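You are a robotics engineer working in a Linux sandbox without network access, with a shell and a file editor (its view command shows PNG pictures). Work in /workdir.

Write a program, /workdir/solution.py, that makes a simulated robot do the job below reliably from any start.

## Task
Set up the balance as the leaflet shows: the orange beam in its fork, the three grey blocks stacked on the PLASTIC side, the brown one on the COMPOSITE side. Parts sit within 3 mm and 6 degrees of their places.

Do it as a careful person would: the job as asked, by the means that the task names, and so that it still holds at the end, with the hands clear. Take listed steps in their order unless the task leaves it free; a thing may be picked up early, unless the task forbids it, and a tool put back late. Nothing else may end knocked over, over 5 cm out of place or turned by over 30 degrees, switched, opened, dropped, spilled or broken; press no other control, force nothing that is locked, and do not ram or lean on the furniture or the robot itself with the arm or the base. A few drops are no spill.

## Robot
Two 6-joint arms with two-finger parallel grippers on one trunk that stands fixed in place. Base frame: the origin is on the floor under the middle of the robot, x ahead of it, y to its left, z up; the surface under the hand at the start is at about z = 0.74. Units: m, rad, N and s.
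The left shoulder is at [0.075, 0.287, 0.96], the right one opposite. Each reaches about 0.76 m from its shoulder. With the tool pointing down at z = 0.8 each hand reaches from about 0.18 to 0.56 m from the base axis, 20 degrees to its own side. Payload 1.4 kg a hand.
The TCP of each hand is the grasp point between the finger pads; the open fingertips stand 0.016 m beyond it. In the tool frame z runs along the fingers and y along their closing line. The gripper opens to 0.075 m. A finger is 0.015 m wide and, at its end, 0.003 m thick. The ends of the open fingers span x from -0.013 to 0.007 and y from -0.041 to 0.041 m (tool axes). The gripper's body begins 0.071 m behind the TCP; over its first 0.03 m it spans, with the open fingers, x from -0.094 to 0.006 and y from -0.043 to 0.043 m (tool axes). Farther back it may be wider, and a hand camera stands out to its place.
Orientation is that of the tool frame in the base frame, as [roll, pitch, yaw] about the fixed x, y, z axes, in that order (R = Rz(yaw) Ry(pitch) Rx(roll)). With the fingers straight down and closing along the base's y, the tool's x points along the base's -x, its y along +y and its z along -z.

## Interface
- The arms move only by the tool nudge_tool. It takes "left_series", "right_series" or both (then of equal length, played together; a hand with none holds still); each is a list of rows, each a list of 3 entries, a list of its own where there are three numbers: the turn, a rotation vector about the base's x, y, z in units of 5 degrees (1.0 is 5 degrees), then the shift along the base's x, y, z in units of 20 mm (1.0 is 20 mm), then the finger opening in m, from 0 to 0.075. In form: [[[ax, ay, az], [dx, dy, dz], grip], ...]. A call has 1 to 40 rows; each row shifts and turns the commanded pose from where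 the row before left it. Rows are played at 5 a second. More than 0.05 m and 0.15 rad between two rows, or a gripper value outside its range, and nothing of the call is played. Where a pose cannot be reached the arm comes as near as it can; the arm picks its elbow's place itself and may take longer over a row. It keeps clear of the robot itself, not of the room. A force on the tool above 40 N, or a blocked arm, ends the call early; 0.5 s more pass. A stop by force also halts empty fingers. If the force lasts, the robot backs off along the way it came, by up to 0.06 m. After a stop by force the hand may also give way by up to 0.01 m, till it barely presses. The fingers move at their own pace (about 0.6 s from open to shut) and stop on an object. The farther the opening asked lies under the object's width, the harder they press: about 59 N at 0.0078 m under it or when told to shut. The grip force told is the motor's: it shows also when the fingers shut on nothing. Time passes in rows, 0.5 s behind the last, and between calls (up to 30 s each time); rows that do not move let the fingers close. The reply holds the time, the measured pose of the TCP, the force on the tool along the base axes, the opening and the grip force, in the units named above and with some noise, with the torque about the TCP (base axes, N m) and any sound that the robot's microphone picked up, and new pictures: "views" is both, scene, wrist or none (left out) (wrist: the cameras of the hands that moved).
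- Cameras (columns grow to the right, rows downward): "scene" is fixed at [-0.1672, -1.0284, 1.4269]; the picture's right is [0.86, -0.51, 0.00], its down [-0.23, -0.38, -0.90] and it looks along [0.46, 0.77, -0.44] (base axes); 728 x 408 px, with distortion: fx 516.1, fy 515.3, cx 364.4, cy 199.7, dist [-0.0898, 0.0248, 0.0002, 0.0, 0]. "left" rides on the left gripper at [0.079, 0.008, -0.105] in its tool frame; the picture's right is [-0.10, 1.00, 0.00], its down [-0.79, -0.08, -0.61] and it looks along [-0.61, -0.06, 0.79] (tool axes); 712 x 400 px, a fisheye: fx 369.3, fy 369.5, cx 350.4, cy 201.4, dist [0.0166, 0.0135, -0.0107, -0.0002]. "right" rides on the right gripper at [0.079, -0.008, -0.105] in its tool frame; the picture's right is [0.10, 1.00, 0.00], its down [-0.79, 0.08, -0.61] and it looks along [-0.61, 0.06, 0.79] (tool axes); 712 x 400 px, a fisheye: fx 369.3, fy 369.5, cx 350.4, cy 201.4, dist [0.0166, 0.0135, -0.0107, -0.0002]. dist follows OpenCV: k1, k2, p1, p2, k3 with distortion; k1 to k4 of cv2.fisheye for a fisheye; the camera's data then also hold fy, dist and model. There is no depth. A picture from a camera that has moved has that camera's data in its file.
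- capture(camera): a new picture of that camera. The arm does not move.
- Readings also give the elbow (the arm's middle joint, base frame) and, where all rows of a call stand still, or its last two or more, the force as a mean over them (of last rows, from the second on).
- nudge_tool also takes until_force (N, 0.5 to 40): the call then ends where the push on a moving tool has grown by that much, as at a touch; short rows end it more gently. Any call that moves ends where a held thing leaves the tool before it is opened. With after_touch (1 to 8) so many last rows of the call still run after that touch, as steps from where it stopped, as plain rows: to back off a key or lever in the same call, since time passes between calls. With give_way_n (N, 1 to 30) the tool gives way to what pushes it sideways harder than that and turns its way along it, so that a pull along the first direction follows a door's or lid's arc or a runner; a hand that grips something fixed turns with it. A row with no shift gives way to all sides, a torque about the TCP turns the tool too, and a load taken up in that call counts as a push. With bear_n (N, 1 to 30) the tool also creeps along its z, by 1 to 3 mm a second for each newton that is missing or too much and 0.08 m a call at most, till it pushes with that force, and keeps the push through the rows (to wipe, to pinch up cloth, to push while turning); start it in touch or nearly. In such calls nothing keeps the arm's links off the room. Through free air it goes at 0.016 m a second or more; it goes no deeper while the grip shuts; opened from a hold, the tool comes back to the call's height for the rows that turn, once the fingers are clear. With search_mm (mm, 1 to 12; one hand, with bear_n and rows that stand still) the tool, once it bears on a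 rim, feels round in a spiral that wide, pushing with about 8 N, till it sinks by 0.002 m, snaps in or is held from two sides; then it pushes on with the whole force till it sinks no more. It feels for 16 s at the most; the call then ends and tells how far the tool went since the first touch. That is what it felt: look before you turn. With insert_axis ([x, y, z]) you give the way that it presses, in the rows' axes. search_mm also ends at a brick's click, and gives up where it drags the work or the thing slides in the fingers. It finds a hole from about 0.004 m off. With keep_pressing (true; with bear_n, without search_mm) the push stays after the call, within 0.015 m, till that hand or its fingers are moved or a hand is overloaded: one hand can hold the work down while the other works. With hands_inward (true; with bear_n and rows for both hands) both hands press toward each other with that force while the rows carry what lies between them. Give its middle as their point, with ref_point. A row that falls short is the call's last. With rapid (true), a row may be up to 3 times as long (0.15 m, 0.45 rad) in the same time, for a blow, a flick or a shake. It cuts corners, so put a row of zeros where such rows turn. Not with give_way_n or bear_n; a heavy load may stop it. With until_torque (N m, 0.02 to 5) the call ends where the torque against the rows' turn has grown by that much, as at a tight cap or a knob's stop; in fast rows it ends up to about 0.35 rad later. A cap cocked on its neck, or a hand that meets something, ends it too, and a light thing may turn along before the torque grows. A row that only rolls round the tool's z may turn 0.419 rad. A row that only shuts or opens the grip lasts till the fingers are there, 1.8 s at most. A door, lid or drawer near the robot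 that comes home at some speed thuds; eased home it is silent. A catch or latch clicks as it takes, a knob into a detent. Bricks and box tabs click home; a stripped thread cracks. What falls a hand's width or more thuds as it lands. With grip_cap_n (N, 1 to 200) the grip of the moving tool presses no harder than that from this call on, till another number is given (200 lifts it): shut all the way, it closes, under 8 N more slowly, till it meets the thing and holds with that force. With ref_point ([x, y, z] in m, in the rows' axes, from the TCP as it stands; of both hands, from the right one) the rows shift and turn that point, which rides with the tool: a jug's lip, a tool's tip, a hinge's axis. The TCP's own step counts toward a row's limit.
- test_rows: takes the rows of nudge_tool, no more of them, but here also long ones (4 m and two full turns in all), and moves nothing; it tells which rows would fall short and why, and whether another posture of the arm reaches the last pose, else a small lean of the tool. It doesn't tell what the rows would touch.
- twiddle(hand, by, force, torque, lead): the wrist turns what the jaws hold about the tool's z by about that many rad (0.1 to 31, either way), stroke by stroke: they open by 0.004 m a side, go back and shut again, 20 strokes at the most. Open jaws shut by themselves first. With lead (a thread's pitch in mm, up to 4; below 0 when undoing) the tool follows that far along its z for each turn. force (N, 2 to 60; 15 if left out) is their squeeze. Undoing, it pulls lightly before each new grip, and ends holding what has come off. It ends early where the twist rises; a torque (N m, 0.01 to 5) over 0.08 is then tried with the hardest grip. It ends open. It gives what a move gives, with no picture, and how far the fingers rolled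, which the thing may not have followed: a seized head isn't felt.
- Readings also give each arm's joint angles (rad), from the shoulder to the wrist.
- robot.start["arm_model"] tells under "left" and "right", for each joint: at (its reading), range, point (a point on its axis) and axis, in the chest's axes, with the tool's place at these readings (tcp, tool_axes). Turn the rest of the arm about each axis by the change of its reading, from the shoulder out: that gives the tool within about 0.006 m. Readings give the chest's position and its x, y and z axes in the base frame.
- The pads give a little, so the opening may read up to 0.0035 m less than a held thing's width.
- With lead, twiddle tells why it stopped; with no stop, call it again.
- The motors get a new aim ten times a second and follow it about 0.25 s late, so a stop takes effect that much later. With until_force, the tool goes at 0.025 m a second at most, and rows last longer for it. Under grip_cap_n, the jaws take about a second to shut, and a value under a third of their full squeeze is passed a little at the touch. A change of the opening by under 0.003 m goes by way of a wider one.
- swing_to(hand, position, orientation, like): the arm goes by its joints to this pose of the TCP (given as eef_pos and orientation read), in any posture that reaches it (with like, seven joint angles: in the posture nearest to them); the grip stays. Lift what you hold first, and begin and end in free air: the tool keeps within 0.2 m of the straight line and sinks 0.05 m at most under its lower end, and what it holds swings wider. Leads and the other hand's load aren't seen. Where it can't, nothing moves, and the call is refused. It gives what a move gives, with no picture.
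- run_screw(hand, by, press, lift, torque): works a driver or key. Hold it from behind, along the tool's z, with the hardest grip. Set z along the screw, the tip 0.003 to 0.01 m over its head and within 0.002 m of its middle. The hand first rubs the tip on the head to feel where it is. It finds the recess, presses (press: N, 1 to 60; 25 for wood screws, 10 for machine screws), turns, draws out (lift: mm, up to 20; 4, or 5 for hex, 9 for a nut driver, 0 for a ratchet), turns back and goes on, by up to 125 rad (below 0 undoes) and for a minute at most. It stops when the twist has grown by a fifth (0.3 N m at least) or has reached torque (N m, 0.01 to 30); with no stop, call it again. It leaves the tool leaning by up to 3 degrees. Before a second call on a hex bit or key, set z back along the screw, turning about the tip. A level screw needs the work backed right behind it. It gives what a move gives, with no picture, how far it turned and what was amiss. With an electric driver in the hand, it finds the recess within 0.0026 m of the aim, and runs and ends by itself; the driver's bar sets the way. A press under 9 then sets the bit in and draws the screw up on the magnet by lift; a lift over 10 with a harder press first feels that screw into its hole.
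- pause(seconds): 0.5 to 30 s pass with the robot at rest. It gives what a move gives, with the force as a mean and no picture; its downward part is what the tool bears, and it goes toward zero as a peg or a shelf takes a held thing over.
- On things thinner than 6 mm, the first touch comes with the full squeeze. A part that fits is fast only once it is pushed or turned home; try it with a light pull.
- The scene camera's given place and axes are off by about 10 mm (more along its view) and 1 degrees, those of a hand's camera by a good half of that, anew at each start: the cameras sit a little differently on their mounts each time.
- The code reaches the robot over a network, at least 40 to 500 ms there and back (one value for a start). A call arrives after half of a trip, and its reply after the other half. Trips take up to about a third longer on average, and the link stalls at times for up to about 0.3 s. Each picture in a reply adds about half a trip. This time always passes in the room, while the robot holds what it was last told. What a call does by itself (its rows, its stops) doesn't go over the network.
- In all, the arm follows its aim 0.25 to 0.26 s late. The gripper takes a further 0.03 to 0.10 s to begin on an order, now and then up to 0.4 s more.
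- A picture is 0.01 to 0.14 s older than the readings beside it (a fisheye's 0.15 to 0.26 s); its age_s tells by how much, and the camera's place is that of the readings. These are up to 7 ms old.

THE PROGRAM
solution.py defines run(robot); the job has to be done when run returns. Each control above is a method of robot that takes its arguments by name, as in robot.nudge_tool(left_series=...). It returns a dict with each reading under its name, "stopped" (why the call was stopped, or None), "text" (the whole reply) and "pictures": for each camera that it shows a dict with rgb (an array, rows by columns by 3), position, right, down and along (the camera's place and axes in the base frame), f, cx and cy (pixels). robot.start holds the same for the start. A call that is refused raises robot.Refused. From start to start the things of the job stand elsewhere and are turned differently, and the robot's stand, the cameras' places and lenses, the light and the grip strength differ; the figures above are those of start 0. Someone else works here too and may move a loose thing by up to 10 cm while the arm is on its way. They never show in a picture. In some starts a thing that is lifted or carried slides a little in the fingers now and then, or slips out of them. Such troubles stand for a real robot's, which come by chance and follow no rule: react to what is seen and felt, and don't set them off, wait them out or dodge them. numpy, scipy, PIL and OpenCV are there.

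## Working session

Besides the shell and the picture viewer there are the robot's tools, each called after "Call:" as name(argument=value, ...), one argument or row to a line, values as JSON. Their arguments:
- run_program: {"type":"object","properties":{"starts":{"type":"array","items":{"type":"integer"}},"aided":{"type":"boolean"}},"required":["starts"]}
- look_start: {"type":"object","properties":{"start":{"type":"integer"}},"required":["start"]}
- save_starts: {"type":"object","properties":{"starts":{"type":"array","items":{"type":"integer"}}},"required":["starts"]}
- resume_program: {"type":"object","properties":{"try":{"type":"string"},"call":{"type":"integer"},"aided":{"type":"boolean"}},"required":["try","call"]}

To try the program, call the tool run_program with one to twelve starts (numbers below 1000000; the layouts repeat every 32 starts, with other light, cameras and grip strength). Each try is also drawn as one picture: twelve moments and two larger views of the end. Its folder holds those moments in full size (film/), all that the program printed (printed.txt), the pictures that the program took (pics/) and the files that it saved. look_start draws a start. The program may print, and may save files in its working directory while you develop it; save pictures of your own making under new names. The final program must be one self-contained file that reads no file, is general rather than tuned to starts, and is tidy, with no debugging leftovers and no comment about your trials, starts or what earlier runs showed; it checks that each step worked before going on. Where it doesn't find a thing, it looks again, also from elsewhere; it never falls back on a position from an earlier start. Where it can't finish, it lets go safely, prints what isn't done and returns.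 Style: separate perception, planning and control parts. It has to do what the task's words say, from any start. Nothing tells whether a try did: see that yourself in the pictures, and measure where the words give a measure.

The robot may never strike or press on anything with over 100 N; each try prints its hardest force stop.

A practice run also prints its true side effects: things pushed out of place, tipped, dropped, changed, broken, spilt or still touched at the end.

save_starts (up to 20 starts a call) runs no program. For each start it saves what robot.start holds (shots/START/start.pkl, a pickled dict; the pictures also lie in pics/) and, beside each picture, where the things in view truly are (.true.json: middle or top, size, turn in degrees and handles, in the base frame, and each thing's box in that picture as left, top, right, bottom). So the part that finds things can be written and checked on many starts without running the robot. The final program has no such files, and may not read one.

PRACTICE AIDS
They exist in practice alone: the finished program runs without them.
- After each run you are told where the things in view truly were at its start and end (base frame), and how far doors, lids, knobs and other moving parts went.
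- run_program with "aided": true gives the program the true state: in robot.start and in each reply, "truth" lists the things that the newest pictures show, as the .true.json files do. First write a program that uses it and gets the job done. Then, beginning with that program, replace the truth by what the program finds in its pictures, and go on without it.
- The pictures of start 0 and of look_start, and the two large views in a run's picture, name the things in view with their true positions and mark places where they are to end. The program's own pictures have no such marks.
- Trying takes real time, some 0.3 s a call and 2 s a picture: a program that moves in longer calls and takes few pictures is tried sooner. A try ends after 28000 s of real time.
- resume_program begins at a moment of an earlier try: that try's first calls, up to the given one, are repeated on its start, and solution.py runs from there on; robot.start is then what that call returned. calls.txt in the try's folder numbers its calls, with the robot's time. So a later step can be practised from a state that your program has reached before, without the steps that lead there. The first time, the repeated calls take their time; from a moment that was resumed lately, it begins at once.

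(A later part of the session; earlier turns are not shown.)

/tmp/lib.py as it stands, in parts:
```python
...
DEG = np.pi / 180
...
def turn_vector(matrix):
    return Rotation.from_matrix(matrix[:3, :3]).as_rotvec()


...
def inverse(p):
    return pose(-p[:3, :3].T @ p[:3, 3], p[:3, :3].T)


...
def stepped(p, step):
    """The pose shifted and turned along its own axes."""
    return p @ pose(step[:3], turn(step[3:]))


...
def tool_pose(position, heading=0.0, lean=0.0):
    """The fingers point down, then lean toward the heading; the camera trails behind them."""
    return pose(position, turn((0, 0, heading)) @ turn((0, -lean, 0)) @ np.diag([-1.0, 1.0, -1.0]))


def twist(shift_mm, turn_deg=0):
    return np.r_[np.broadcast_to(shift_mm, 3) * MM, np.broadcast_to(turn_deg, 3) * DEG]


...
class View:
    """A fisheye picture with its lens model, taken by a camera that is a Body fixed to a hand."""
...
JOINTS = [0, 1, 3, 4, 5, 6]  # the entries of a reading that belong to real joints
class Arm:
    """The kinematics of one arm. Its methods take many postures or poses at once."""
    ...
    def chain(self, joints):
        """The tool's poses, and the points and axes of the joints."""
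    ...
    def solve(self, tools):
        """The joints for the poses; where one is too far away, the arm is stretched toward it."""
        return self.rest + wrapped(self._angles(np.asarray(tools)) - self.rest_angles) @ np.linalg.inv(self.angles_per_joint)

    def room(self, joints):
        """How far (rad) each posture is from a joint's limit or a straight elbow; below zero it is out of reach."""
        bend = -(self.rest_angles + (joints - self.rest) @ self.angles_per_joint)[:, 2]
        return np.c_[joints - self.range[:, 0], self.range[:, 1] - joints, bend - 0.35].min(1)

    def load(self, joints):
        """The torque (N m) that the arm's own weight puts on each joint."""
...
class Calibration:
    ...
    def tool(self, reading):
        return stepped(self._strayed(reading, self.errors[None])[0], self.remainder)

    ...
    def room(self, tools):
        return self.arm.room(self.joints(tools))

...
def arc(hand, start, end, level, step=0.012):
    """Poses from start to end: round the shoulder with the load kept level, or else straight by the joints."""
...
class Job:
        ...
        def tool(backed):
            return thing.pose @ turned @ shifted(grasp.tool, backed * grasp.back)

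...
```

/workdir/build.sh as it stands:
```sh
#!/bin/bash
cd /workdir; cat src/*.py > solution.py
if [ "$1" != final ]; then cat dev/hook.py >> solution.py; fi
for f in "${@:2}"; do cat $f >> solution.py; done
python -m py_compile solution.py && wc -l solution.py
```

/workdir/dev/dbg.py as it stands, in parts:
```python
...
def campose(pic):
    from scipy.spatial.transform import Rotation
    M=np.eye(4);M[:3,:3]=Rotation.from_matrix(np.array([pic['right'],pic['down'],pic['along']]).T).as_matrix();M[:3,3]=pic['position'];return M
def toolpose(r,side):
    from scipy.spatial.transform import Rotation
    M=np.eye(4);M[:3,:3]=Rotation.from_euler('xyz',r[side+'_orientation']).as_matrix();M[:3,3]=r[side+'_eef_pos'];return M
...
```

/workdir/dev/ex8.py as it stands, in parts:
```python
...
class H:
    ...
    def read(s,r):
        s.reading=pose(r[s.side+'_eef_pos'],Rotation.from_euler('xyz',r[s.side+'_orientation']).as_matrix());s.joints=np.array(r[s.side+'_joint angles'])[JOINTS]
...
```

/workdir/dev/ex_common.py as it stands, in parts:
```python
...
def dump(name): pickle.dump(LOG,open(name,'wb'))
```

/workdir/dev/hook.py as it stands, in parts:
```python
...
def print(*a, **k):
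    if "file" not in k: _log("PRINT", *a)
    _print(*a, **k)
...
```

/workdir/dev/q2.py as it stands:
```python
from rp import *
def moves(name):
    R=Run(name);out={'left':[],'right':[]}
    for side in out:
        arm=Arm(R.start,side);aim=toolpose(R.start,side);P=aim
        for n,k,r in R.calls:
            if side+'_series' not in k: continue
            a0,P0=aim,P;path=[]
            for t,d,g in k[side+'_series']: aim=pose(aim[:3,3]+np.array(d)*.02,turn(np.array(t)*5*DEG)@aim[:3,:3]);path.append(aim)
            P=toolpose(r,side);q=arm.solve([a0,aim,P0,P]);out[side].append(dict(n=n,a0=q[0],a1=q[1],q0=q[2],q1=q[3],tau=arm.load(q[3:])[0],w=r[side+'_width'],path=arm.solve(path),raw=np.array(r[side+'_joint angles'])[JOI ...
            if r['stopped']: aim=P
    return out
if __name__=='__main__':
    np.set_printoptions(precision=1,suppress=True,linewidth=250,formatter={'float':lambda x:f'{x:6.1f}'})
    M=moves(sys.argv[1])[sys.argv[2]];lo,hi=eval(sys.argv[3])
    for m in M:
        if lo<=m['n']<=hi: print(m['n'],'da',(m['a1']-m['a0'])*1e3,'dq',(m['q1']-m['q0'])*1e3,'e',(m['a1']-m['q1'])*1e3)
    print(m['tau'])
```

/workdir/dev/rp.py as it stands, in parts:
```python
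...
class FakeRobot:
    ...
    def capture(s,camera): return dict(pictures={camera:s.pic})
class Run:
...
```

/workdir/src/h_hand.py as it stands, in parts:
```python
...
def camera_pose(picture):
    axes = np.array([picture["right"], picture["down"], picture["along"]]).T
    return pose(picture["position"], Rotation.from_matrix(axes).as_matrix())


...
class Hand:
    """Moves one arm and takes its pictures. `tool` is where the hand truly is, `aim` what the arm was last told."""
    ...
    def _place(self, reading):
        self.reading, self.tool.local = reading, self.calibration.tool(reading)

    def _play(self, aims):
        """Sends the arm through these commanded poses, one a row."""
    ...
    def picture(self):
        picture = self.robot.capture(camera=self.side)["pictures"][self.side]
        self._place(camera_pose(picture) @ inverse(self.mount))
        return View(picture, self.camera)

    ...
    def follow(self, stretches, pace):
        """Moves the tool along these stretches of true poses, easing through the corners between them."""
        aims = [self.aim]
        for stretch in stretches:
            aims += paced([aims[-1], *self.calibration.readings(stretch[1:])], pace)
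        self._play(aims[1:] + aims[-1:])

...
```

```bash
cd /workdir && cat > dev/q5.py <<'E'
from rp import *
np.set_printoptions(precision=1,suppress=True,linewidth=250,formatter={'float':lambda x:f'{x:5.1f}'})
R=Run(sys.argv[1]);side=sys.argv[2];lo,hi=eval(sys.argv[3]);arm=Arm(R.start,side);rows=[]
for o in R.obs:
    if o['side']!=side or not lo<=o['n']<=hi: continue
    r=[c for c in R.calls if c[0]<o['n']][-1][2];h=o['after']['hands'][side=='right']
    V=h['tool'];A=toolpose(r,side);raw=np.array(r[side+'_joint angles'])[JOINTS];B=arm.chain(raw[None])[0][0];C=campose(o['pic'])@inverse(h['mount'])
    d=lambda X:np.r_[(V-X)[:3,3]*1e3,np.degrees(turn_vector(V@inverse(X)))*10]
    rows.append(np.r_[d(A),d(B),d(C)]);print(o['n'],d(A),d(B),d(C), (arm.solve([V])[0]-raw)*1e3)
rows=np.array(rows);print(np.diff(rows,axis=0).std(0)/1.41); print(np.median(np.abs(np.diff(rows,axis=0)),0))
E
python dev/q5.py 012_start10 right 84,260; python - <<'E'
import pickle,numpy as np
d=pickle.load(open('/workdir/runs/012_start10/dev.pkl','rb'))
for j in (0,1,3):
    v=sorted(set(round(c[2]['right_joint angles'][j]*1000) for c in d['calls'][60:])); print(v)
E
```

```text
85 [ -3.6  -1.1  -7.5 -31.9   4.9  33.2] [ -4.1  -1.4  -7.8 -32.8   5.5  32.8] [ -4.2  -1.4  -7.8 -32.2   5.5  32.7] [  8.2  11.8   2.0   3.2   9.8 -69.0]
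90 [ -2.9  -2.7  -8.0 -33.0   4.4  31.7] [ -3.0  -3.0  -7.9 -33.6   4.1  31.3] [ -3.3  -2.7  -8.5 -32.6   5.0  31.2] [  5.6  14.2  -1.3   3.0  11.2 -70.2]
95 [ -3.0  -3.2  -8.5 -31.8   4.4  32.5] [ -3.5  -3.1  -9.0 -32.8   5.3  33.0] [ -3.3  -3.4  -8.7 -32.1   5.0  32.1] [  5.4  14.1   2.5   0.7   9.0 -71.2]
100 [ -2.1  -4.3  -8.4 -34.5   4.8  30.3] [ -2.6  -4.0  -8.1 -34.6   4.5  29.9] [ -3.0  -4.8  -9.0 -34.9   5.9  29.7] [  3.6  14.3  -0.8   2.3  10.2 -71.2]
105 [ -2.6  -4.6  -9.0 -35.4   6.6  29.6] [ -2.7  -4.5  -8.9 -35.3   7.1  29.1] [ -3.1  -5.0  -9.1 -35.7   7.4  28.9] [  2.4  15.4  -0.2   2.3   8.1 -71.3]
110 [ -3.5  -1.7  -9.3 -35.4   4.0  31.5] [ -4.1  -2.0  -9.8 -35.8   5.1  31.5] [ -4.2  -2.1  -9.5 -35.6   4.9  31.4] [  7.4  15.1   3.6  -1.4   8.2 -71.6]
113 [ -3.7  -1.4  -9.2 -35.7   4.5  30.0] [ -3.4  -1.7  -8.6 -35.2   3.3  30.2] [ -4.1  -1.6  -9.7 -35.5   4.7  30.7] [  7.6  15.1  -0.3   0.7  10.2 -70.0]
118 [ -3.0  -1.8  -7.9 -35.0   2.3  30.8] [ -3.3  -1.9  -7.4 -35.3   2.8  30.9] [ -3.9  -1.8  -8.3 -35.2   3.2  30.8] [  6.7  11.9   0.9   1.6   8.0 -72.1]
123 [ -2.1  -3.8  -8.1 -34.8   3.4  29.9] [ -2.1  -3.9  -7.5 -34.5   3.2  29.8] [ -3.1  -3.5  -8.3 -34.9   4.2  30.1] [  2.6  12.5   0.7   0.1   7.0 -72.9]
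127 [ -1.7  -4.7  -7.7 -34.9   5.0  29.5] [ -2.1  -4.7  -7.5 -35.3   4.7  28.5] [ -2.4  -4.8  -8.2 -35.2   5.4  28.7] [  1.7  12.5   0.6   1.1   8.8 -72.3]
132 [ -3.1  -2.7  -9.0 -35.7   5.0  29.0] [ -3.5  -2.7  -8.8 -35.0   4.6  29.7] [ -3.7  -2.9  -9.2 -35.5   5.1  29.6] [  6.2  15.1   0.2   1.5  10.0 -69.4]
137 [ -3.8  -1.6  -9.5 -36.5   3.8  30.7] [ -3.8  -2.0  -9.0 -35.7   4.0  30.0] [ -4.3  -1.9  -9.6 -36.2   4.3  30.5] [  7.5  15.2  -0.3   2.8  10.2 -69.6]
139 [ -3.7  -1.6  -9.5 -36.6   3.0  30.3] [ -3.9  -1.1  -8.7 -35.2   3.2  30.9] [ -4.2  -1.7  -9.8 -36.3   4.0  30.5] [  8.9  14.9  -0.9   2.5  10.1 -69.7]
144 [ -3.4  -2.0  -9.0 -35.9   3.9  30.5] [ -3.7  -1.8  -9.1 -35.8   3.8  31.3] [ -3.8  -2.1  -9.5 -36.1   4.4  30.6] [  7.4  15.8  -0.6   1.5   9.0 -71.9]
149 [ -2.2  -4.8  -8.0 -36.5   5.0  27.7] [ -1.8  -4.8  -7.4 -35.3   4.6  27.2] [ -2.7  -4.9  -8.3 -36.3   5.9  27.6] [  1.4  14.1  -3.5   4.3   9.2 -70.7]
154 [ -3.1  -0.4  -5.9 -40.2  14.9  24.2] [ -3.0  -0.8  -6.0 -40.8  14.6  24.2] [ -3.5  -0.5  -6.6 -40.4  15.0  24.4] [ 10.0  33.0 -60.9  70.9  17.9 -58.2]
159 [ -2.3  -4.4  -8.2 -36.4   4.4  28.2] [ -2.5  -4.5  -8.0 -36.4   4.4  27.4] [ -2.9  -4.6  -8.3 -36.3   4.8  27.6] [  2.5  13.6  -1.1   3.8  10.0 -71.3]
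164 [ -2.4  -4.6  -9.2 -35.7   3.8  27.9] [ -2.0  -5.0  -8.2 -34.7   3.4  27.2] [ -2.8  -4.8  -9.6 -35.5   4.8  27.9] [  1.6  14.0   0.4   0.9   9.9 -69.8]
169 [ -2.3  -4.7  -8.3 -36.5   6.4  27.8] [ -2.6  -5.1  -7.9 -37.2   6.4  28.4] [ -2.9  -5.0  -8.7 -36.3   7.0  28.3] [  2.2  13.4   0.3   3.4  10.8 -72.9]
174 [ -2.3  -4.4  -8.2 -35.6   6.2  29.1] [ -2.5  -4.5  -7.7 -35.8   5.7  27.8] [ -3.0  -4.6  -8.7 -36.0   6.5  28.3] [  2.7  13.0   0.7   1.7  10.1 -70.7]
179 [ -3.7  -1.7  -9.4 -35.7   4.2  30.5] [ -3.8  -2.3  -9.2 -36.2   4.1  29.8] [ -4.3  -1.8  -9.5 -35.8   4.5  30.6] [  7.5  15.1   1.2   1.5  11.7 -69.8]
184 [ -3.5  -1.7  -8.4 -36.5   2.1  30.0] [ -3.9  -2.4  -8.5 -37.3   3.0  29.2] [ -4.0  -1.9  -8.6 -36.8   2.8  29.8] [  7.5  13.7  -0.6   5.1  12.2 -70.8]
189 [ -3.5  -1.9  -9.1 -36.8   3.0  30.2] [ -3.8  -1.9  -9.0 -36.4   2.3  30.1] [ -4.0  -2.2  -9.3 -36.4   2.9  30.1] [  8.3  15.1  -0.2   2.0  12.3 -70.7]
194 [ -1.9  -4.7  -8.1 -36.0   3.8  27.4] [ -2.3  -5.1  -8.3 -36.1   4.4  27.1] [ -2.5  -4.8  -8.5 -36.0   4.3  27.4] [  1.4  13.5  -0.5   3.9   9.0 -71.2]
199 [ -1.8  -4.6  -9.2 -36.0   3.7  27.7] [ -2.5  -4.8  -8.8 -36.8   3.7  27.6] [ -2.6  -5.0  -9.5 -36.0   4.4  27.4] [  3.1  15.6  -1.3   3.2  12.5 -71.0]
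204 [ -2.9  -3.8  -9.2 -36.0   2.6  28.1] [ -2.8  -3.4  -8.5 -35.8   2.6  28.4] [ -3.2  -4.0  -9.6 -35.9   3.7  28.1] [  4.9  14.3   0.3   1.2  11.0 -70.4]
209 [ -3.5  -1.4  -7.6 -33.1   4.4  33.1] [ -4.2  -1.8  -8.1 -33.3   5.1  33.2] [ -4.1  -1.7  -8.0 -33.1   4.5  33.4] [  7.9  12.9   0.6   3.7   9.4 -70.2]
214 [ -2.5  -4.5  -9.1 -34.5   6.5  30.0] [ -2.8  -5.5  -8.9 -35.3   7.3  29.3] [ -3.1  -4.8  -9.3 -34.7   7.1  29.6] [  1.4  14.4   1.5   2.6   9.8 -71.7]
217 [ -2.4  -5.0  -8.5 -36.5   5.6  28.4] [ -2.6  -4.9  -7.7 -36.5   5.5  28.9] [ -3.1  -5.0  -9.3 -36.4   6.6  28.6] [  2.5  13.2  -0.2   2.9  11.1 -72.8]
221 [ -2.4  -4.7  -8.1 -35.7   4.2  28.3] [ -2.6  -4.8  -8.1 -36.2   4.4  29.0] [ -2.9  -4.8  -8.6 -35.9   4.8  28.7] [  2.7   9.9   8.9  -4.6  10.2 -72.9]
224 [ -3.4  -1.6  -7.1 -31.6   0.8  33.0] [ -3.7  -1.6  -6.4 -32.0   0.1  32.6] [ -4.3  -2.0  -7.2 -32.2   1.1  32.4] [  8.9   6.7   8.6  -3.7  12.8 -68.9]
227 [ -3.4  -1.8  -7.1 -31.2   0.9  33.9] [ -3.6  -2.1  -6.9 -31.2   1.5  33.3] [ -3.8  -1.7  -7.4 -31.2   1.8  33.1] [  7.5   8.0   7.5  -2.7  11.0 -69.6]
232 [ -3.6  -2.0  -7.2 -32.4   1.3  32.9] [ -3.5  -2.3  -7.2 -32.3   1.9  32.7] [ -4.0  -2.1  -7.7 -32.2   2.3  33.0] [  7.7  11.9   0.5   2.1  13.3 -69.2]
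235 [ -2.1  -4.1  -7.4 -32.6   2.2  30.1] [ -2.5  -4.1  -7.4 -32.1   2.9  29.8] [ -3.0  -4.0  -7.5 -32.1   3.2  30.4] [  3.7  13.1  -1.2   3.2  12.0 -68.2]
240 [ -1.8  -4.8  -7.5 -33.1   2.6  29.6] [ -2.6  -5.0  -7.6 -34.0   3.4  29.6] [ -2.5  -5.1  -7.8 -33.0   3.3  29.7] [  3.0  13.7  -3.0   6.9  13.8 -69.7]
245 [ -2.5  -5.1  -9.7 -31.8   5.2  30.6] [ -2.5  -4.7  -8.8 -31.6   4.1  30.2] [ -2.9  -4.9  -9.5 -32.1   4.8  30.6] [  2.6  14.2   1.7   1.4  11.4 -68.1]
247 [ -1.3  -3.4  -3.4 -34.2   8.4  40.8] [ -0.9  -3.6  -2.7 -34.3   7.6  39.6] [ -1.8  -3.6  -3.9 -34.5   9.5  39.8] [  2.5  11.5 -12.7  16.6   4.1 -85.3]
250 [ -3.1  -2.2  -6.2 -31.6   6.0  33.1] [ -3.4  -2.0  -6.3 -32.0   5.7  32.7] [ -3.8  -2.3  -6.5 -31.8   6.2  32.2] [  7.9  12.4   0.6   1.4  10.7 -69.6]
253 [ -2.9  -2.1  -6.2 -31.0   5.6  33.8] [ -3.2  -1.6  -6.1 -30.8   5.2  34.0] [ -3.5  -2.3  -6.5 -31.2   5.7  33.5] [  7.7  12.8  -1.2   1.8   8.2 -70.5]
257 [ -2.1  -5.0  -2.5 -37.3  11.5  32.0] [ -1.8  -5.2  -2.1 -37.5  10.0  31.4] [ -2.7  -5.1  -2.9 -37.4  11.8  31.4] [  2.5  10.1 -18.8  33.4  14.3 -75.0]
260 [ -4.8  -2.4  -3.8 -34.4   5.9  27.7] [ -5.1  -2.6  -3.6 -35.0   5.5  26.6] [ -5.4  -2.5  -3.9 -34.7   6.3  26.7] [ 11.9   3.6   1.8  15.8  23.5 -59.1]
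[  0.6   1.3   1.1   1.3   2.1   2.0   0.8   1.3   1.1   1.5   2.1   2.0   0.6   1.3   1.0   1.3   2.1   2.0]
[  0.7   0.9   0.7   0.8   1.1   1.2   0.5   0.9   0.7   0.9   1.1   1.3   0.5   1.0   0.7   0.6   1.0   0.9]
[386, 387, 389, 391, 396, 400, 401, 403, 405, 407, 408, 412, 435, 497, 499, 501, 503, 504, 506, 508, 510, 511, 513, 515, 517, 518, 520, 522, 524, 525, 527, 529, 531, 532, 534, 536, 538, 539, 541, 545, 546]
[529, 675, 677, 682, 707, 714, 745, 792, 801, 805, 806, 817, 819, 820, 822, 827, 840, 894, 895, 906, 909, 911, 920, 951, 956, 960, 967, 969, 972, 974, 977, 979, 981, 983, 984, 986, 988, 990, 991, 993, 995, 997, 998, 1000, 1002, 1004, 1005, 1007, 1009, 1011, 1012, 1014, 1016, 1018, 1019, 1021, 1023, 1025, 1026, 1028, 1030, 1031, 1033, 1037, 1038, 1040, 1042, 1044, 1047, 1049, 1051, 1052, 1054, 1056, 1058, 1059, 1063, 1065, 1066, 1070, 1072, 1073, 1075, 1077]
[913, 970, 979, 984, 986, 1000, 1002, 1009, 1011, 1012, 1016, 1018, 1021, 1023, 1026, 1035, 1040, 1044, 1049, 1051, 1054, 1059, 1061, 1066, 1068, 1070, 1072, 1075, 1080, 1082, 1084, 1087, 1089, 1093, 1094, 1098, 1100, 1103, 1105, 1107, 1108, 1110, 1114, 1117, 1121, 1122, 1124, 1131, 1133, 1134, 1138, 1140, 1141, 1143, 1147, 1148, 1150, 1152, 1154, 1155, 1157, 1159, 1161, 1162, 1164, 1166, 1168, 1169, 1173, 1175, 1176, 1178, 1180, 1182, 1183, 1185, 1187, 1189, 1190, 1192, 1194, 1196, 1197, 1199, 1203, 1204, 1206, 1210, 1211, 1213, 1218, 1220, 1222, 1223, 1225, 1229, 1230, 1234, 1236, 1241, 1248, 1260, 1262, 1328, 1585, 1597, 1599, 1607, 1611, 1628, 1630, 1641, 1653, 1667, 1669, 1688, 1689, 1855]
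```

```bash
cd /workdir && cat dev/plot.py && cat > dev/q6.py <<'E'
from q2 import *
np.set_printoptions(precision=1,suppress=True,linewidth=250,formatter={'float':lambda x:f'{x:6.1f}'})
for j in range(6):
  print('joint',j+1)
  for run in sorted(glob.glob('/workdir/runs/012_*')):
    for side,M in moves(run.split('/')[-1]).items():
        D={1:[],-1:[]}
        for m in M:
            p=np.r_[m['a0'][j],m['path'][:,j]];d=np.diff(p);d=d[np.abs(d)>1e-4]
            if not len(d) or m['stopped']: continue
            s=np.sign(d[-1]);k=len(d)
            while k and np.sign(d[k-1])==s: k-=1
            run_len=abs(d[k:].sum());dq=(m['q1']-m['q0'])[j]*s
            if (k==0 and dq>0.008) or run_len>0.06: D[s].append(((m['a1']-m['q1'])[j]*1e3,m['tau'][j]))
        def f(s):
            a=np.array(D[s])
            if len(a)<4: return ' '*44
            A=np.c_[np.ones(len(a)),a[:,1]-a[:,1].mean()];c=np.linalg.lstsq(A,a[:,0],rcond=None)[0]
            return f'n{len(a):3d} med {np.median(a[:,0]):6.1f} sd {a[:,0].std():4.1f} tau {a[:,1].mean():5.1f} sl {c[1]:5.1f} r{(a[:,0]-A@c).std():4.1f}'
        if len(D[1])+len(D[-1])>10: print(f'  {run[-7:]:8s}{side[0]}',f(1),'|',f(-1))
E
python dev/q6.py
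```

```text
import numpy as np,cv2
def plot(series,w=600,h=260,title='',x=None):
    im=np.full((h,w,3),255,np.uint8);A=np.concatenate([np.ravel(s) for s in series]);lo,hi=np.nanmin(A),np.nanmax(A)+1e-9
    cols=[(255,0,0),(0,0,255),(0,150,0),(200,0,200),(0,0,0),(0,180,180)]
    Y=lambda v:int(h-10-(v-lo)/(hi-lo)*(h-30))
    if lo<0<hi: cv2.line(im,(0,Y(0)),(w,Y(0)),(200,200,200))
    for s,c in zip(series,cols):
        xs=np.arange(len(s)) if x is None else np.array(x);xs=(xs-xs.min())/(np.ptp(xs)+1e-9)
        P=np.array([(int(10+a*(w-20)),Y(v)) for a,v in zip(xs,s)])
        if x is None: cv2.polylines(im,[P],False,c,1,cv2.LINE_AA)
        for p in P: cv2.circle(im,tuple(int(a) for a in p),2,c,-1)
    cv2.putText(im,f'{title} [{lo:.1f},{hi:.1f}]',(5,14),0,0.5,(0,0,0),1);return im
joint 1
  start10 l n  6 med    4.9 sd  1.8 tau   0.0 sl   0.0 r 1.8 | n  5 med   -4.9 sd  1.7 tau   0.0 sl   0.0 r 1.7
  start10 r n 11 med    2.9 sd  2.6 tau   0.0 sl   0.0 r 2.6 | n 15 med   -7.0 sd  1.9 tau   0.0 sl   0.0 r 1.9
  start13 l n  7 med    5.4 sd  1.3 tau   0.0 sl   0.0 r 1.3 | n  4 med   -3.1 sd  0.7 tau   0.0 sl   0.0 r 0.7
  start13 r n 13 med    4.3 sd  1.7 tau   0.0 sl   0.0 r 1.7 | n 17 med   -6.2 sd  4.1 tau   0.0 sl   0.0 r 4.1
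  _start2 l n  7 med    5.0 sd  2.1 tau   0.0 sl   0.0 r 2.1 | n  4 med   -6.7 sd  2.0 tau   0.0 sl   0.0 r 2.0
  start24 l n  6 med    5.4 sd  1.4 tau   0.0 sl   0.0 r 1.4 | n  5 med   -3.4 sd  2.5 tau   0.0 sl   0.0 r 2.5
  start24 r n 12 med    3.3 sd  2.1 tau   0.0 sl   0.0 r 2.1 | n  4 med   -3.4 sd  1.5 tau   0.0 sl   0.0 r 1.5
  _start5 l n  7 med    4.5 sd  1.4 tau   0.0 sl   0.0 r 1.4 | n  4 med   -5.5 sd  1.1 tau   0.0 sl   0.0 r 1.1
joint 2
  _start0 l n  9 med   12.6 sd  6.4 tau   8.2 sl  -2.0 r 5.6 |                                             
  start10 l n 11 med   10.1 sd  7.3 tau   8.2 sl  -2.6 r 5.9 | n  6 med  -21.9 sd  6.3 tau   7.7 sl  -2.5 r 4.0
  start10 r n 43 med   10.2 sd  5.1 tau  10.2 sl  -0.3 r 5.0 | n 40 med  -28.0 sd  5.4 tau  10.3 sl  -2.8 r 4.3
  start13 l n 10 med    7.7 sd  6.0 tau   7.6 sl  -3.1 r 3.3 | n  5 med  -21.2 sd  6.6 tau   6.4 sl  -2.1 r 5.6
  start13 r n 30 med    9.4 sd  4.3 tau   7.0 sl  -0.8 r 4.2 | n 21 med  -15.3 sd  6.5 tau   6.8 sl  -4.2 r 3.8
  _start2 l n 13 med    5.2 sd  7.4 tau   9.8 sl  -1.3 r 7.1 | n  5 med  -23.7 sd 11.6 tau   8.0 sl  -3.6 r 3.1
  _start2 r n  9 med   15.6 sd  6.2 tau   8.9 sl   1.3 r 5.7 |                                             
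  start24 l n 10 med    5.7 sd  6.4 tau   7.6 sl  -3.1 r 5.1 | n  6 med  -17.3 sd  4.8 tau   6.8 sl  -1.6 r 4.2
  start24 r n 19 med   11.5 sd  5.1 tau   8.4 sl   0.4 r 5.1 | n 12 med  -20.5 sd  4.8 tau   8.3 sl  -2.5 r 3.0
  _start5 l n  8 med    8.9 sd  5.7 tau   7.2 sl  -3.3 r 3.2 | n  8 med  -23.6 sd 11.3 tau   7.7 sl  -3.5 r 8.7
joint 3
  _start0 l n  5 med   15.8 sd 11.8 tau   4.3 sl  53.4 r11.2 | n  9 med  -14.3 sd  3.7 tau   4.2 sl   0.3 r 3.7
  start10 l n 10 med    3.3 sd  5.0 tau   4.4 sl  -1.4 r 5.0 | n  8 med  -14.1 sd  4.0 tau   4.2 sl  -7.7 r 2.8
  start10 r n 58 med   -3.0 sd  7.0 tau   4.6 sl  -9.6 r 6.9 | n 62 med  -17.7 sd  9.2 tau   4.6 sl -19.7 r 7.7
  start13 l n 10 med    8.0 sd  4.1 tau   4.2 sl -34.0 r 3.1 | n 12 med  -10.5 sd  8.5 tau   4.2 sl  25.8 r 7.9
  start13 r n 42 med    4.1 sd  3.7 tau   3.7 sl   1.2 r 3.7 | n 39 med  -11.0 sd  7.3 tau   3.7 sl  -2.8 r 7.2
  _start2 l n  7 med    4.0 sd  4.9 tau   3.4 sl  -1.8 r 4.9 | n 12 med  -16.0 sd  5.5 tau   3.8 sl  -8.6 r 4.5
  _start2 r n  5 med    2.2 sd  5.4 tau   3.7 sl  12.3 r 2.1 | n  8 med  -14.8 sd  8.8 tau   3.7 sl -15.8 r 5.6
  start24 l n  9 med    1.8 sd  5.0 tau   4.2 sl   5.2 r 4.9 | n  9 med  -14.1 sd  8.3 tau   4.0 sl  -9.8 r 6.8
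  start24 r n 20 med    6.3 sd  4.6 tau   4.3 sl  -0.2 r 4.6 | n 18 med  -11.4 sd  4.2 tau   4.3 sl  -2.9 r 4.0
  _start5 l n 15 med    1.9 sd  5.2 tau   4.4 sl  -1.6 r 5.2 | n 10 med  -16.8 sd  7.0 tau   4.4 sl  -6.4 r 6.9
joint 4
  _start0 l n  4 med    1.0 sd  4.2 tau   0.3 sl -29.1 r 3.4 | n  9 med  -11.7 sd 13.7 tau   0.3 sl  43.5 r12.8
  start10 l n  8 med   -4.3 sd 13.5 tau   0.5 sl -28.5 r 9.5 | n 15 med  -35.9 sd 17.0 tau   0.8 sl -31.2 r16.2
  start10 r n 58 med   -0.0 sd 14.5 tau   0.8 sl  -4.8 r14.5 | n 67 med  -14.2 sd 14.2 tau   0.9 sl  28.3 r14.1
  start13 l n 11 med    4.0 sd  8.9 tau   0.2 sl -76.4 r 6.1 | n 11 med  -16.0 sd  3.7 tau   0.3 sl  27.0 r 3.3
  start13 r n 46 med   -9.6 sd 19.2 tau   0.6 sl -40.1 r16.5 | n 59 med  -25.4 sd  8.8 tau   0.7 sl -35.7 r 5.4
  _start2 l n  9 med    7.7 sd 12.4 tau   0.8 sl -17.6 r 9.2 | n  9 med   -9.3 sd 10.8 tau   1.1 sl -563.9 r 7.3
  start24 l n  8 med   -6.6 sd 16.3 tau   0.6 sl -10.7 r16.0 | n 10 med  -38.4 sd 17.4 tau   0.8 sl -747.1 r 9.8
  start24 r n 19 med   -0.1 sd  8.1 tau   0.7 sl -10.5 r 7.6 | n 26 med  -18.1 sd  8.4 tau   0.8 sl  -5.2 r 8.4
  _start5 l n 13 med    1.9 sd 10.3 tau   0.5 sl -27.8 r 8.8 | n 17 med  -20.0 sd  9.0 tau   0.6 sl  78.1 r 5.6
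joint 5
  start10 r n 48 med   12.1 sd 11.1 tau  -0.1 sl -222.6 r10.0 | n 40 med   -5.8 sd  3.8 tau  -0.1 sl  -3.4 r 3.8
  start13 r n 35 med   11.5 sd 16.2 tau  -0.1 sl -333.1 r13.9 | n 28 med   -5.5 sd 22.8 tau  -0.1 sl -35.0 r22.7
  _start2 l n  4 med    6.2 sd  2.5 tau  -0.0 sl 151.0 r 2.3 | n  8 med   -6.2 sd  2.6 tau  -0.0 sl 435.4 r 2.0
  start24 r n 17 med   10.0 sd  7.3 tau  -0.1 sl -142.6 r 6.4 | n  9 med   -3.7 sd  3.6 tau  -0.0 sl -22.5 r 1.7
joint 6
  start10 r n 43 med    6.1 sd  2.5 tau  -0.0 sl 522.7 r 2.5 | n 39 med  -11.8 sd  2.7 tau  -0.0 sl 467.7 r 2.7
  start13 r n 20 med    6.1 sd  4.5 tau  -0.0 sl -159.2 r 4.5 | n 21 med   -8.6 sd  6.4 tau  -0.0 sl -2028.1 r 6.1
  start24 r n 16 med    7.5 sd  3.1 tau  -0.0 sl 405.8 r 3.1 | n  5 med   -5.3 sd  2.8 tau  -0.0 sl -907.3 r 2.4
  _start5 l n  5 med    3.3 sd  2.3 tau  -0.0 sl 137.9 r 2.3 | n  6 med   -7.8 sd  2.6 tau   0.0 sl 1656.5 r 2.5
```

```bash
cd /workdir && cat > dev/ex9.py <<'E'

import pickle
def run(robot):
    rng=np.random.default_rng(1);H=[Hand(robot,'left'),Hand(robot,'right')];out=[]
    for h in H: h.follow([arc(h,h.tool.pose,h.parking,False)],0.022)
    for h,x in zip(H,(0.47,0.53)):
        h.grip=0.044
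        base=tool_pose((x,0.2*h.sign,0.92),-0.1*h.sign,35*DEG);print(h.calibration.room([base]))
        h.follow([arc(h,h.tool.pose,base,False)],0.022)
        D=np.array([4.7,18,8.5,9,7,7.5])*1e-3;S=np.array([1,1,-1,1,1,1])
        for trial in range(14):
            for name,amp,n,hold in (('plain',0,0,0),('d1',1.6,10,1),('d2',2.5,12,1),('d3',1.4,8,2),('d4',3.5,16,1),('ff',0,0,0)):
                goal=stepped(base,twist(rng.uniform(-8,8,3),rng.uniform(-1,1,3)));qg=h.arm.solve([goal])[0];q0=h.arm.solve([h.reading])[0]
                if name=='ff':
                    s=np.sign(qg-q0+np.array([0,8,5,8,0,0])*1e-3);a0=h.arm.solve([h.aim])[0]
                    qs=[qg+s*D+(q0-np.array([0,8,5,8,0,0])*1e-3-qg)*f for f in (0.9,0.6,0.3,0.1,0,0)]
                else:
                    a0=h.arm.solve([h.aim])[0];qs=[(a0+qg)/2,qg]
                    for k in range(n): qs+=[qg+S*D*amp*(1-k/n*0.85)*(-1)**k*(0.6 if k==0 and amp>2 else 1)]*hold
                    qs+=[qg]
                try: h._play(list(h.arm.chain(np.array(qs))[0]))
                except (Setback,robot.Refused) as e: print(name,e);h.aim=h.reading;break
                out.append((h.side,name,qg,h.arm.solve([h.reading])[0],goal,h.reading,q0))
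        h.follow([arc(h,h.tool.pose,h.parking,False)],0.022)
    pickle.dump(out,open('ex.pkl','wb'))
E
sed -i 's/        self._place(camera_pose(picture) @ inverse(self.mount))\n//' src/h_hand.py
python - <<'E'
s=open('/workdir/src/h_hand.py').read()
s=s.replace('''        picture = self.robot.capture(camera=self.side)["pictures"][self.side]
        self._place(camera_pose(picture) @ inverse(self.mount))
        return View(picture, self.camera)''','''        return View(self.robot.capture(camera=self.side)["pictures"][self.side], self.camera)''')
open('/workdir/src/h_hand.py','w').write(s)
E
./build.sh final dev/ex9.py
```

```text
1385 solution.py
```

Call:
run_program(
  starts=[1,2,3],
  aided=true,
)

```text
start 1: the program ran to its end; ended at 578 s after 174 calls; force stops 0; side effects: none; picture: runs/013_start1/film.png
truly, at the start (base frame, m): orange beam middle [0.681, 0.388, 0.781], turned -50.0 degrees; plastic block middle [0.493, -0.167, 0.75], turned 158.0 degrees; plastic block middle [0.557, -0.442, 0.75], turned -75.0 degrees; plastic block middle [0.489, -0.059, 0.75], turned 70.0 degrees; composite block middle [0.497, -0.286, 0.75], turned -127.0 degrees; balance stand middle [0.627, 0.04, 0.796], turned -90.0 degrees; balance leaflet middle [0.736, -0.348, 0.873], turned -89.0 degrees
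truly, at the end (base frame, m): orange beam middle [0.681, 0.388, 0.781], turned -50.0 degrees; plastic block middle [0.493, -0.167, 0.75], turned 158.0 degrees; plastic block middle [0.557, -0.442, 0.75], turned -75.0 degrees; plastic block middle [0.489, -0.059, 0.75], turned 70.0 degrees; composite block middle [0.497, -0.286, 0.75], turned -127.0 degrees; vice jaw middle [0.232, -0.73, 0.95], slid to -0.0 (shut 0.0, open 0.08)
truly, parts that move: vice jaw slides from 0 (shut) to 80 (open) mm: -0 at the start, -0 to -0 on the way, -0 at the end
[1.11107308]
[1.0010195]

start 2: the program ran to its end; ended at 550 s after 174 calls; force stops 0; side effects: none; picture: runs/013_start2/film.png
truly, at the start (base frame, m): orange beam middle [0.641, 0.389, 0.781], turned 127.0 degrees; plastic block middle [0.439, -0.108, 0.75], turned 102.0 degrees; plastic block middle [0.495, -0.351, 0.75], turned 34.0 degrees; plastic block middle [0.44, 0.038, 0.75], turned -117.0 degrees; composite block middle [0.45, -0.211, 0.75], turned -88.0 degrees; balance stand middle [0.577, -0.01, 0.796], turned -90.0 degrees
truly, at the end (base frame, m): orange beam middle [0.641, 0.389, 0.781], turned 127.0 degrees; plastic block middle [0.439, -0.108, 0.75], turned 102.0 degrees; plastic block middle [0.495, -0.351, 0.75], turned 34.0 degrees; plastic block middle [0.44, 0.038, 0.75], turned -117.0 degrees; composite block middle [0.45, -0.211, 0.75], turned -88.0 degrees; balance leaflet middle [0.696, -0.395, 0.873], turned -90.0 degrees
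[1.11092687]
[1.00153685]

start 3: the program ran to its end; ended at 547 s after 174 calls; force stops 0; side effects: none; picture: runs/013_start3/film.png
truly, at the start (base frame, m): orange beam middle [0.475, 0.303, 0.781], turned -47.0 degrees; plastic block middle [0.426, -0.354, 0.75], turned 169.0 degrees; plastic block middle [0.327, -0.203, 0.75], turned 133.0 degrees; plastic block middle [0.314, 0.025, 0.75], turned -107.0 degrees; composite block middle [0.373, -0.553, 0.75], turned 81.0 degrees; balance stand middle [0.477, -0.06, 0.796], turned -90.0 degrees; balance leaflet middle [0.596, -0.445, 0.873], turned -90.0 degrees
truly, at the end (base frame, m): orange beam middle [0.475, 0.303, 0.781], turned -47.0 degrees; plastic block middle [0.426, -0.354, 0.75], turned 169.0 degrees; plastic block middle [0.327, -0.203, 0.75], turned 133.0 degrees; plastic block middle [0.314, 0.025, 0.75], turned -107.0 degrees; composite block middle [0.373, -0.553, 0.75], turned 81.0 degrees; balance leaflet middle [0.596, -0.445, 0.873], turned -90.0 degrees; balance stand middle [0.477, -0.06, 0.796], turned -90.0 degrees
[1.11078741]
[1.00017877]
```

```bash
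cd /workdir && cat > dev/q7.py <<'E'
from rp import *
np.set_printoptions(precision=1,suppress=True,linewidth=250,formatter={'float':lambda x:f'{x:5.1f}'})
for f in sorted(glob.glob(f'/workdir/runs/{sys.argv[1]}_*/ex.pkl')):
    out=pickle.load(open(f,'rb'))
    for side in ('left','right'):
        for name in dict.fromkeys(o[1] for o in out):
            r=[o for o in out if o[:2]==(side,name)]
            e=np.array([o[2]-o[3] for o in r])*1e3;c=np.array([np.r_[(o[5]-o[4])[:3,3]*1e3,np.degrees(turn_vector(o[5]@inverse(o[4])))] for o in r])
            print(f[-14:-7],side[0],f'{name:6s}','mean',e.mean(0),'sd',e.std(0),'cart sd',c.std(0))
E
python dev/q7.py 013
```

```text
_start1 l plain  mean [  0.3  -6.3   2.7  -0.7   1.7  -2.4] sd [  3.5  10.2   8.0   8.8   6.7   4.6] cart sd [  1.8   0.9   2.7   0.3   0.6   0.2]
_start1 l d1     mean [ -0.9  -2.1  -3.7   1.2  -0.3  -0.7] sd [  1.6   2.3   3.8   3.0   2.1   2.1] cart sd [  1.1   0.7   1.4   0.1   0.2   0.1]
_start1 l d2     mean [ -0.5  -1.3  -4.2   3.0  -0.4  -0.8] sd [  2.0   4.2   5.1   3.8   1.9   2.6] cart sd [  1.1   0.7   0.8   0.1   0.2   0.1]
_start1 l d3     mean [ -0.8  -1.4  -4.3   1.4  -1.7  -1.4] sd [  1.9   4.2   5.5   2.9   2.4   1.5] cart sd [  1.0   0.8   0.7   0.1   0.2   0.1]
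_start1 l d4     mean [ -2.7  -2.8  -3.8   3.1  -2.2  -2.9] sd [  2.2   2.4   4.4   3.8   1.9   2.0] cart sd [  0.8   0.9   0.8   0.1   0.2   0.1]
_start1 l ff     mean [ -1.4  -1.8  -5.1   3.9  -0.4  -0.6] sd [  2.0   5.8   3.7   4.5   3.2   2.5] cart sd [  1.1   0.9   2.9   0.1   0.4   0.2]
_start1 r plain  mean [  0.0  -2.3   6.6  -5.3   3.4  -1.6] sd [  4.6  11.7   8.6   7.3   6.9   4.8] cart sd [  1.3   1.4   4.7   0.3   0.6   0.2]
_start1 r d1     mean [  0.3  -5.7   2.7  -2.5   1.3   0.7] sd [  2.3   2.3   3.7   3.6   1.7   2.3] cart sd [  0.6   1.1   0.9   0.1   0.2   0.1]
_start1 r d2     mean [ -0.1  -3.0   1.4  -2.8   1.4   1.6] sd [  1.7   3.9   6.1   4.6   2.4   2.5] cart sd [  1.1   0.7   1.5   0.1   0.2   0.1]
_start1 r d3     mean [ -0.5  -3.5   0.8  -1.9   1.4  -0.0] sd [  2.3   2.2   4.6   3.2   1.5   3.0] cart sd [  0.9   1.3   1.0   0.1   0.2   0.2]
_start1 r d4     mean [ -0.5  -5.1   2.3  -3.4   1.2   0.2] sd [  2.1   3.4   5.3   3.5   1.8   2.0] cart sd [  1.0   1.1   0.5   0.1   0.2   0.1]
_start1 r ff     mean [ -0.3  -3.1   3.0  -3.8   1.7  -0.1] sd [  1.8   4.5   5.7   6.0   3.3   2.1] cart sd [  1.2   0.9   2.1   0.2   0.3   0.2]
_start2 l plain  mean [  0.5  -3.9   0.1   0.9   1.0  -3.6] sd [  5.0   8.5   7.7   6.8   6.2   6.2] cart sd [  1.7   1.5   2.6   0.2   0.4   0.3]
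_start2 l d1     mean [ -0.5  -1.6  -4.4   3.0  -0.7  -2.3] sd [  1.7   2.0   4.1   2.7   2.9   2.1] cart sd [  1.1   0.6   1.0   0.1   0.2   0.1]
_start2 l d2     mean [  0.2  -2.4  -4.1   3.8  -0.1  -1.0] sd [  1.9   3.0   4.2   2.2   1.8   2.2] cart sd [  0.8   0.7   0.8   0.1   0.1   0.1]
_start2 l d3     mean [ -0.7  -0.4  -5.3   2.5  -1.2  -2.9] sd [  1.6   2.7   4.2   3.0   2.3   1.9] cart sd [  0.8   0.6   0.7   0.1   0.1   0.1]
_start2 l d4     mean [ -0.1  -0.8  -6.0   2.3  -0.6  -2.6] sd [  1.6   3.2   2.9   3.1   1.8   2.4] cart sd [  0.8   0.7   1.0   0.1   0.2   0.1]
_start2 l ff     mean [ -0.4  -1.2  -5.9   3.7  -1.1  -1.7] sd [  1.8   6.8   4.6   5.3   3.1   3.3] cart sd [  1.2   0.5   2.6   0.2   0.5   0.1]
_start2 r plain  mean [ -0.3  -0.6  -0.5   1.0   1.2  -1.4] sd [  4.2  12.4   7.5   7.0   5.7   4.1] cart sd [  1.1   1.4   5.5   0.3   0.6   0.2]
_start2 r d1     mean [  0.9  -2.5  -3.1   2.2   1.3   1.1] sd [  1.4   3.1   3.5   2.4   1.0   1.3] cart sd [  0.8   0.7   1.0   0.1   0.2   0.1]
_start2 r d2     mean [ -0.2  -2.3  -3.1   0.9   1.5   0.3] sd [  2.6   3.4   6.5   4.5   2.3   2.1] cart sd [  1.0   1.2   1.3   0.1   0.2   0.1]
_start2 r d3     mean [  0.2  -1.3  -2.0  -0.5   1.5   1.2] sd [  1.3   3.2   4.6   3.2   1.9   1.5] cart sd [  0.9   0.7   1.2   0.1   0.2   0.1]
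_start2 r d4     mean [ -0.2  -1.9  -2.9   0.8   1.3   0.6] sd [  1.8   4.0   5.5   3.8   2.5   2.3] cart sd [  1.1   0.9   0.8   0.1   0.1   0.2]
_start2 r ff     mean [  0.5  -3.3  -2.1   1.2   1.8   1.3] sd [  1.3   3.7   4.7   4.9   2.7   3.1] cart sd [  1.1   0.7   2.3   0.1   0.3   0.2]
_start3 l plain  mean [ -0.6  -7.2   2.0  -0.3   0.4  -2.9] sd [  3.9   9.1   9.5   9.1   6.2   5.0] cart sd [  1.6   1.0   2.4   0.3   0.5   0.3]
_start3 l d1     mean [ -0.9  -3.7  -1.6   0.8  -1.5  -1.8] sd [  1.2   2.2   3.1   3.1   2.2   1.8] cart sd [  0.9   0.5   1.2   0.1   0.2   0.1]
_start3 l d2     mean [ -0.5  -2.7  -2.9   1.0  -0.1  -1.1] sd [  1.3   2.1   3.2   3.1   2.1   1.6] cart sd [  0.5   0.5   0.8   0.1   0.1   0.1]
_start3 l d3     mean [ -1.4  -3.1  -3.2   1.4  -2.1  -1.9] sd [  1.3   2.6   3.3   3.1   2.1   1.4] cart sd [  0.8   0.5   0.5   0.1   0.1   0.1]
_start3 l d4     mean [ -0.7  -3.0  -3.7   2.9  -0.6  -1.7] sd [  1.4   2.4   4.5   3.0   2.9   1.7] cart sd [  0.9   0.4   1.0   0.1   0.2   0.1]
_start3 l ff     mean [ -1.6  -3.5  -5.6   3.7  -1.6  -0.9] sd [  2.2   6.7   4.3   5.1   3.5   2.5] cart sd [  1.0   0.7   3.2   0.1   0.4   0.1]
_start3 r plain  mean [ -0.1  -1.3   0.9  -1.5   1.6  -1.6] sd [  5.2  11.5   9.0   8.9   6.6   5.3] cart sd [  1.6   1.7   5.2   0.3   0.6   0.2]
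_start3 r d1     mean [  0.9  -4.7  -1.2  -1.4   0.9   0.2] sd [  1.4   1.9   2.5   2.6   1.8   1.8] cart sd [  0.6   0.6   1.1   0.1   0.1   0.1]
_start3 r d2     mean [  0.2  -2.8  -2.0  -2.7  -0.2  -0.0] sd [  1.3   2.8   3.3   2.5   1.5   1.7] cart sd [  0.7   0.6   1.0   0.1   0.2   0.1]
_start3 r d3     mean [ -0.3  -3.5  -0.4  -1.5   0.4  -0.1] sd [  1.2   2.3   2.9   3.6   1.8   1.8] cart sd [  0.5   0.6   1.0   0.1   0.2   0.1]
_start3 r d4     mean [ -0.2  -3.4  -2.1  -0.9   0.5  -0.6] sd [  1.5   2.6   4.4   3.8   2.0   1.7] cart sd [  0.9   0.7   1.1   0.1   0.2   0.1]
_start3 r ff     mean [ -0.3  -3.2  -1.6  -1.0   0.5  -0.9] sd [  1.7   4.1   3.2   3.6   3.0   2.3] cart sd [  0.9   0.9   2.0   0.2   0.3   0.1]
```

```bash
cd /workdir && cat > dev/ex9.py <<'E'

import pickle
def run(robot):
    rng=np.random.default_rng(1);H=[Hand(robot,'left'),Hand(robot,'right')];out=[]
    for h in H: h.follow([arc(h,h.tool.pose,h.parking,False)],0.022)
    for h,x in zip(H[1:],(0.53,)):
        h.grip=0.044
        base=tool_pose((x,0.2*h.sign,0.92),-0.1*h.sign,35*DEG);print(h.calibration.room([base]))
        h.follow([arc(h,h.tool.pose,base,False)],0.022)
        D=np.array([4.7,18,8.5,9,7,7.5])*1e-3;S=np.array([1,1,-1,1,1,1]);qb=h.arm.solve([base])[0]
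        def go(name,qg,amp=1.8,n=12,hold=1,tail=1):
            q0=h.arm.solve([h.reading])[0];qs=[]
            for k in range(n): qs+=[qg+S*D*amp*(1-k/n*0.85)*(-1)**k]*hold
            qs+=[qg]*tail;P=list(h.arm.chain(np.array(qs))[0]);h._play(P)
            out.append((h.side,name,qg,h.arm.solve([h.reading])[0],P[-1],h.reading,q0))
        for k in range(15): go('same',qb)
        for k in range(10): go('still',qb,n=0)
        for k in range(15): go('small',qb,amp=0.6,n=6)
        for k in range(60): go('sweep',qb+S*k*1.5e-3)
        for k in range(40): go('back',qb+S*(59-k)*1.5e-3)
        for k in range(50): go('ramp',qb+S*(20-k)*1.5e-3,n=0)
        h.follow([arc(h,h.tool.pose,h.parking,False)],0.022)
    pickle.dump(out,open('ex.pkl','wb'))
E
./build.sh final dev/ex9.py
```

```text
1383 solution.py
```

Call:
run_program(
  starts=[1,2],
  aided=true,
)

```text
start 1: the program ran to its end; ended at 496 s after 194 calls; force stops 0; side effects: none; picture: runs/014_start1/film.png
truly, at the start (base frame, m): orange beam middle [0.681, 0.388, 0.781], turned -50.0 degrees; plastic block middle [0.493, -0.167, 0.75], turned 158.0 degrees; plastic block middle [0.557, -0.442, 0.75], turned -75.0 degrees; plastic block middle [0.489, -0.059, 0.75], turned 70.0 degrees; composite block middle [0.497, -0.286, 0.75], turned -127.0 degrees; balance stand middle [0.627, 0.04, 0.796], turned -90.0 degrees; balance leaflet middle [0.736, -0.348, 0.873], turned -89.0 degrees
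truly, at the end (base frame, m): orange beam middle [0.681, 0.388, 0.781], turned -50.0 degrees; plastic block middle [0.493, -0.167, 0.75], turned 158.0 degrees; plastic block middle [0.557, -0.442, 0.75], turned -75.0 degrees; plastic block middle [0.489, -0.059, 0.75], turned 70.0 degrees; composite block middle [0.497, -0.286, 0.75], turned -127.0 degrees; vice jaw middle [0.232, -0.73, 0.95], slid to -0.0 (shut 0.0, open 0.08)
truly, parts that move: vice jaw slides from 0 (shut) to 80 (open) mm: -0 at the start, -0 to -0 on the way, -0 at the end
[1.0010195]

start 2: the program ran to its end; ended at 468 s after 194 calls; force stops 0; side effects: none; picture: runs/014_start2/film.png
truly, at the start (base frame, m): orange beam middle [0.641, 0.389, 0.781], turned 127.0 degrees; plastic block middle [0.439, -0.108, 0.75], turned 102.0 degrees; plastic block middle [0.495, -0.351, 0.75], turned 34.0 degrees; plastic block middle [0.44, 0.038, 0.75], turned -117.0 degrees; composite block middle [0.45, -0.211, 0.75], turned -88.0 degrees; balance stand middle [0.577, -0.01, 0.796], turned -90.0 degrees
truly, at the end (base frame, m): orange beam middle [0.641, 0.389, 0.781], turned 127.0 degrees; plastic block middle [0.439, -0.108, 0.75], turned 102.0 degrees; plastic block middle [0.495, -0.351, 0.75], turned 34.0 degrees; plastic block middle [0.44, 0.038, 0.75], turned -117.0 degrees; composite block middle [0.45, -0.211, 0.75], turned -88.0 degrees; balance leaflet middle [0.696, -0.395, 0.873], turned -90.0 degrees
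[1.00153685]
```

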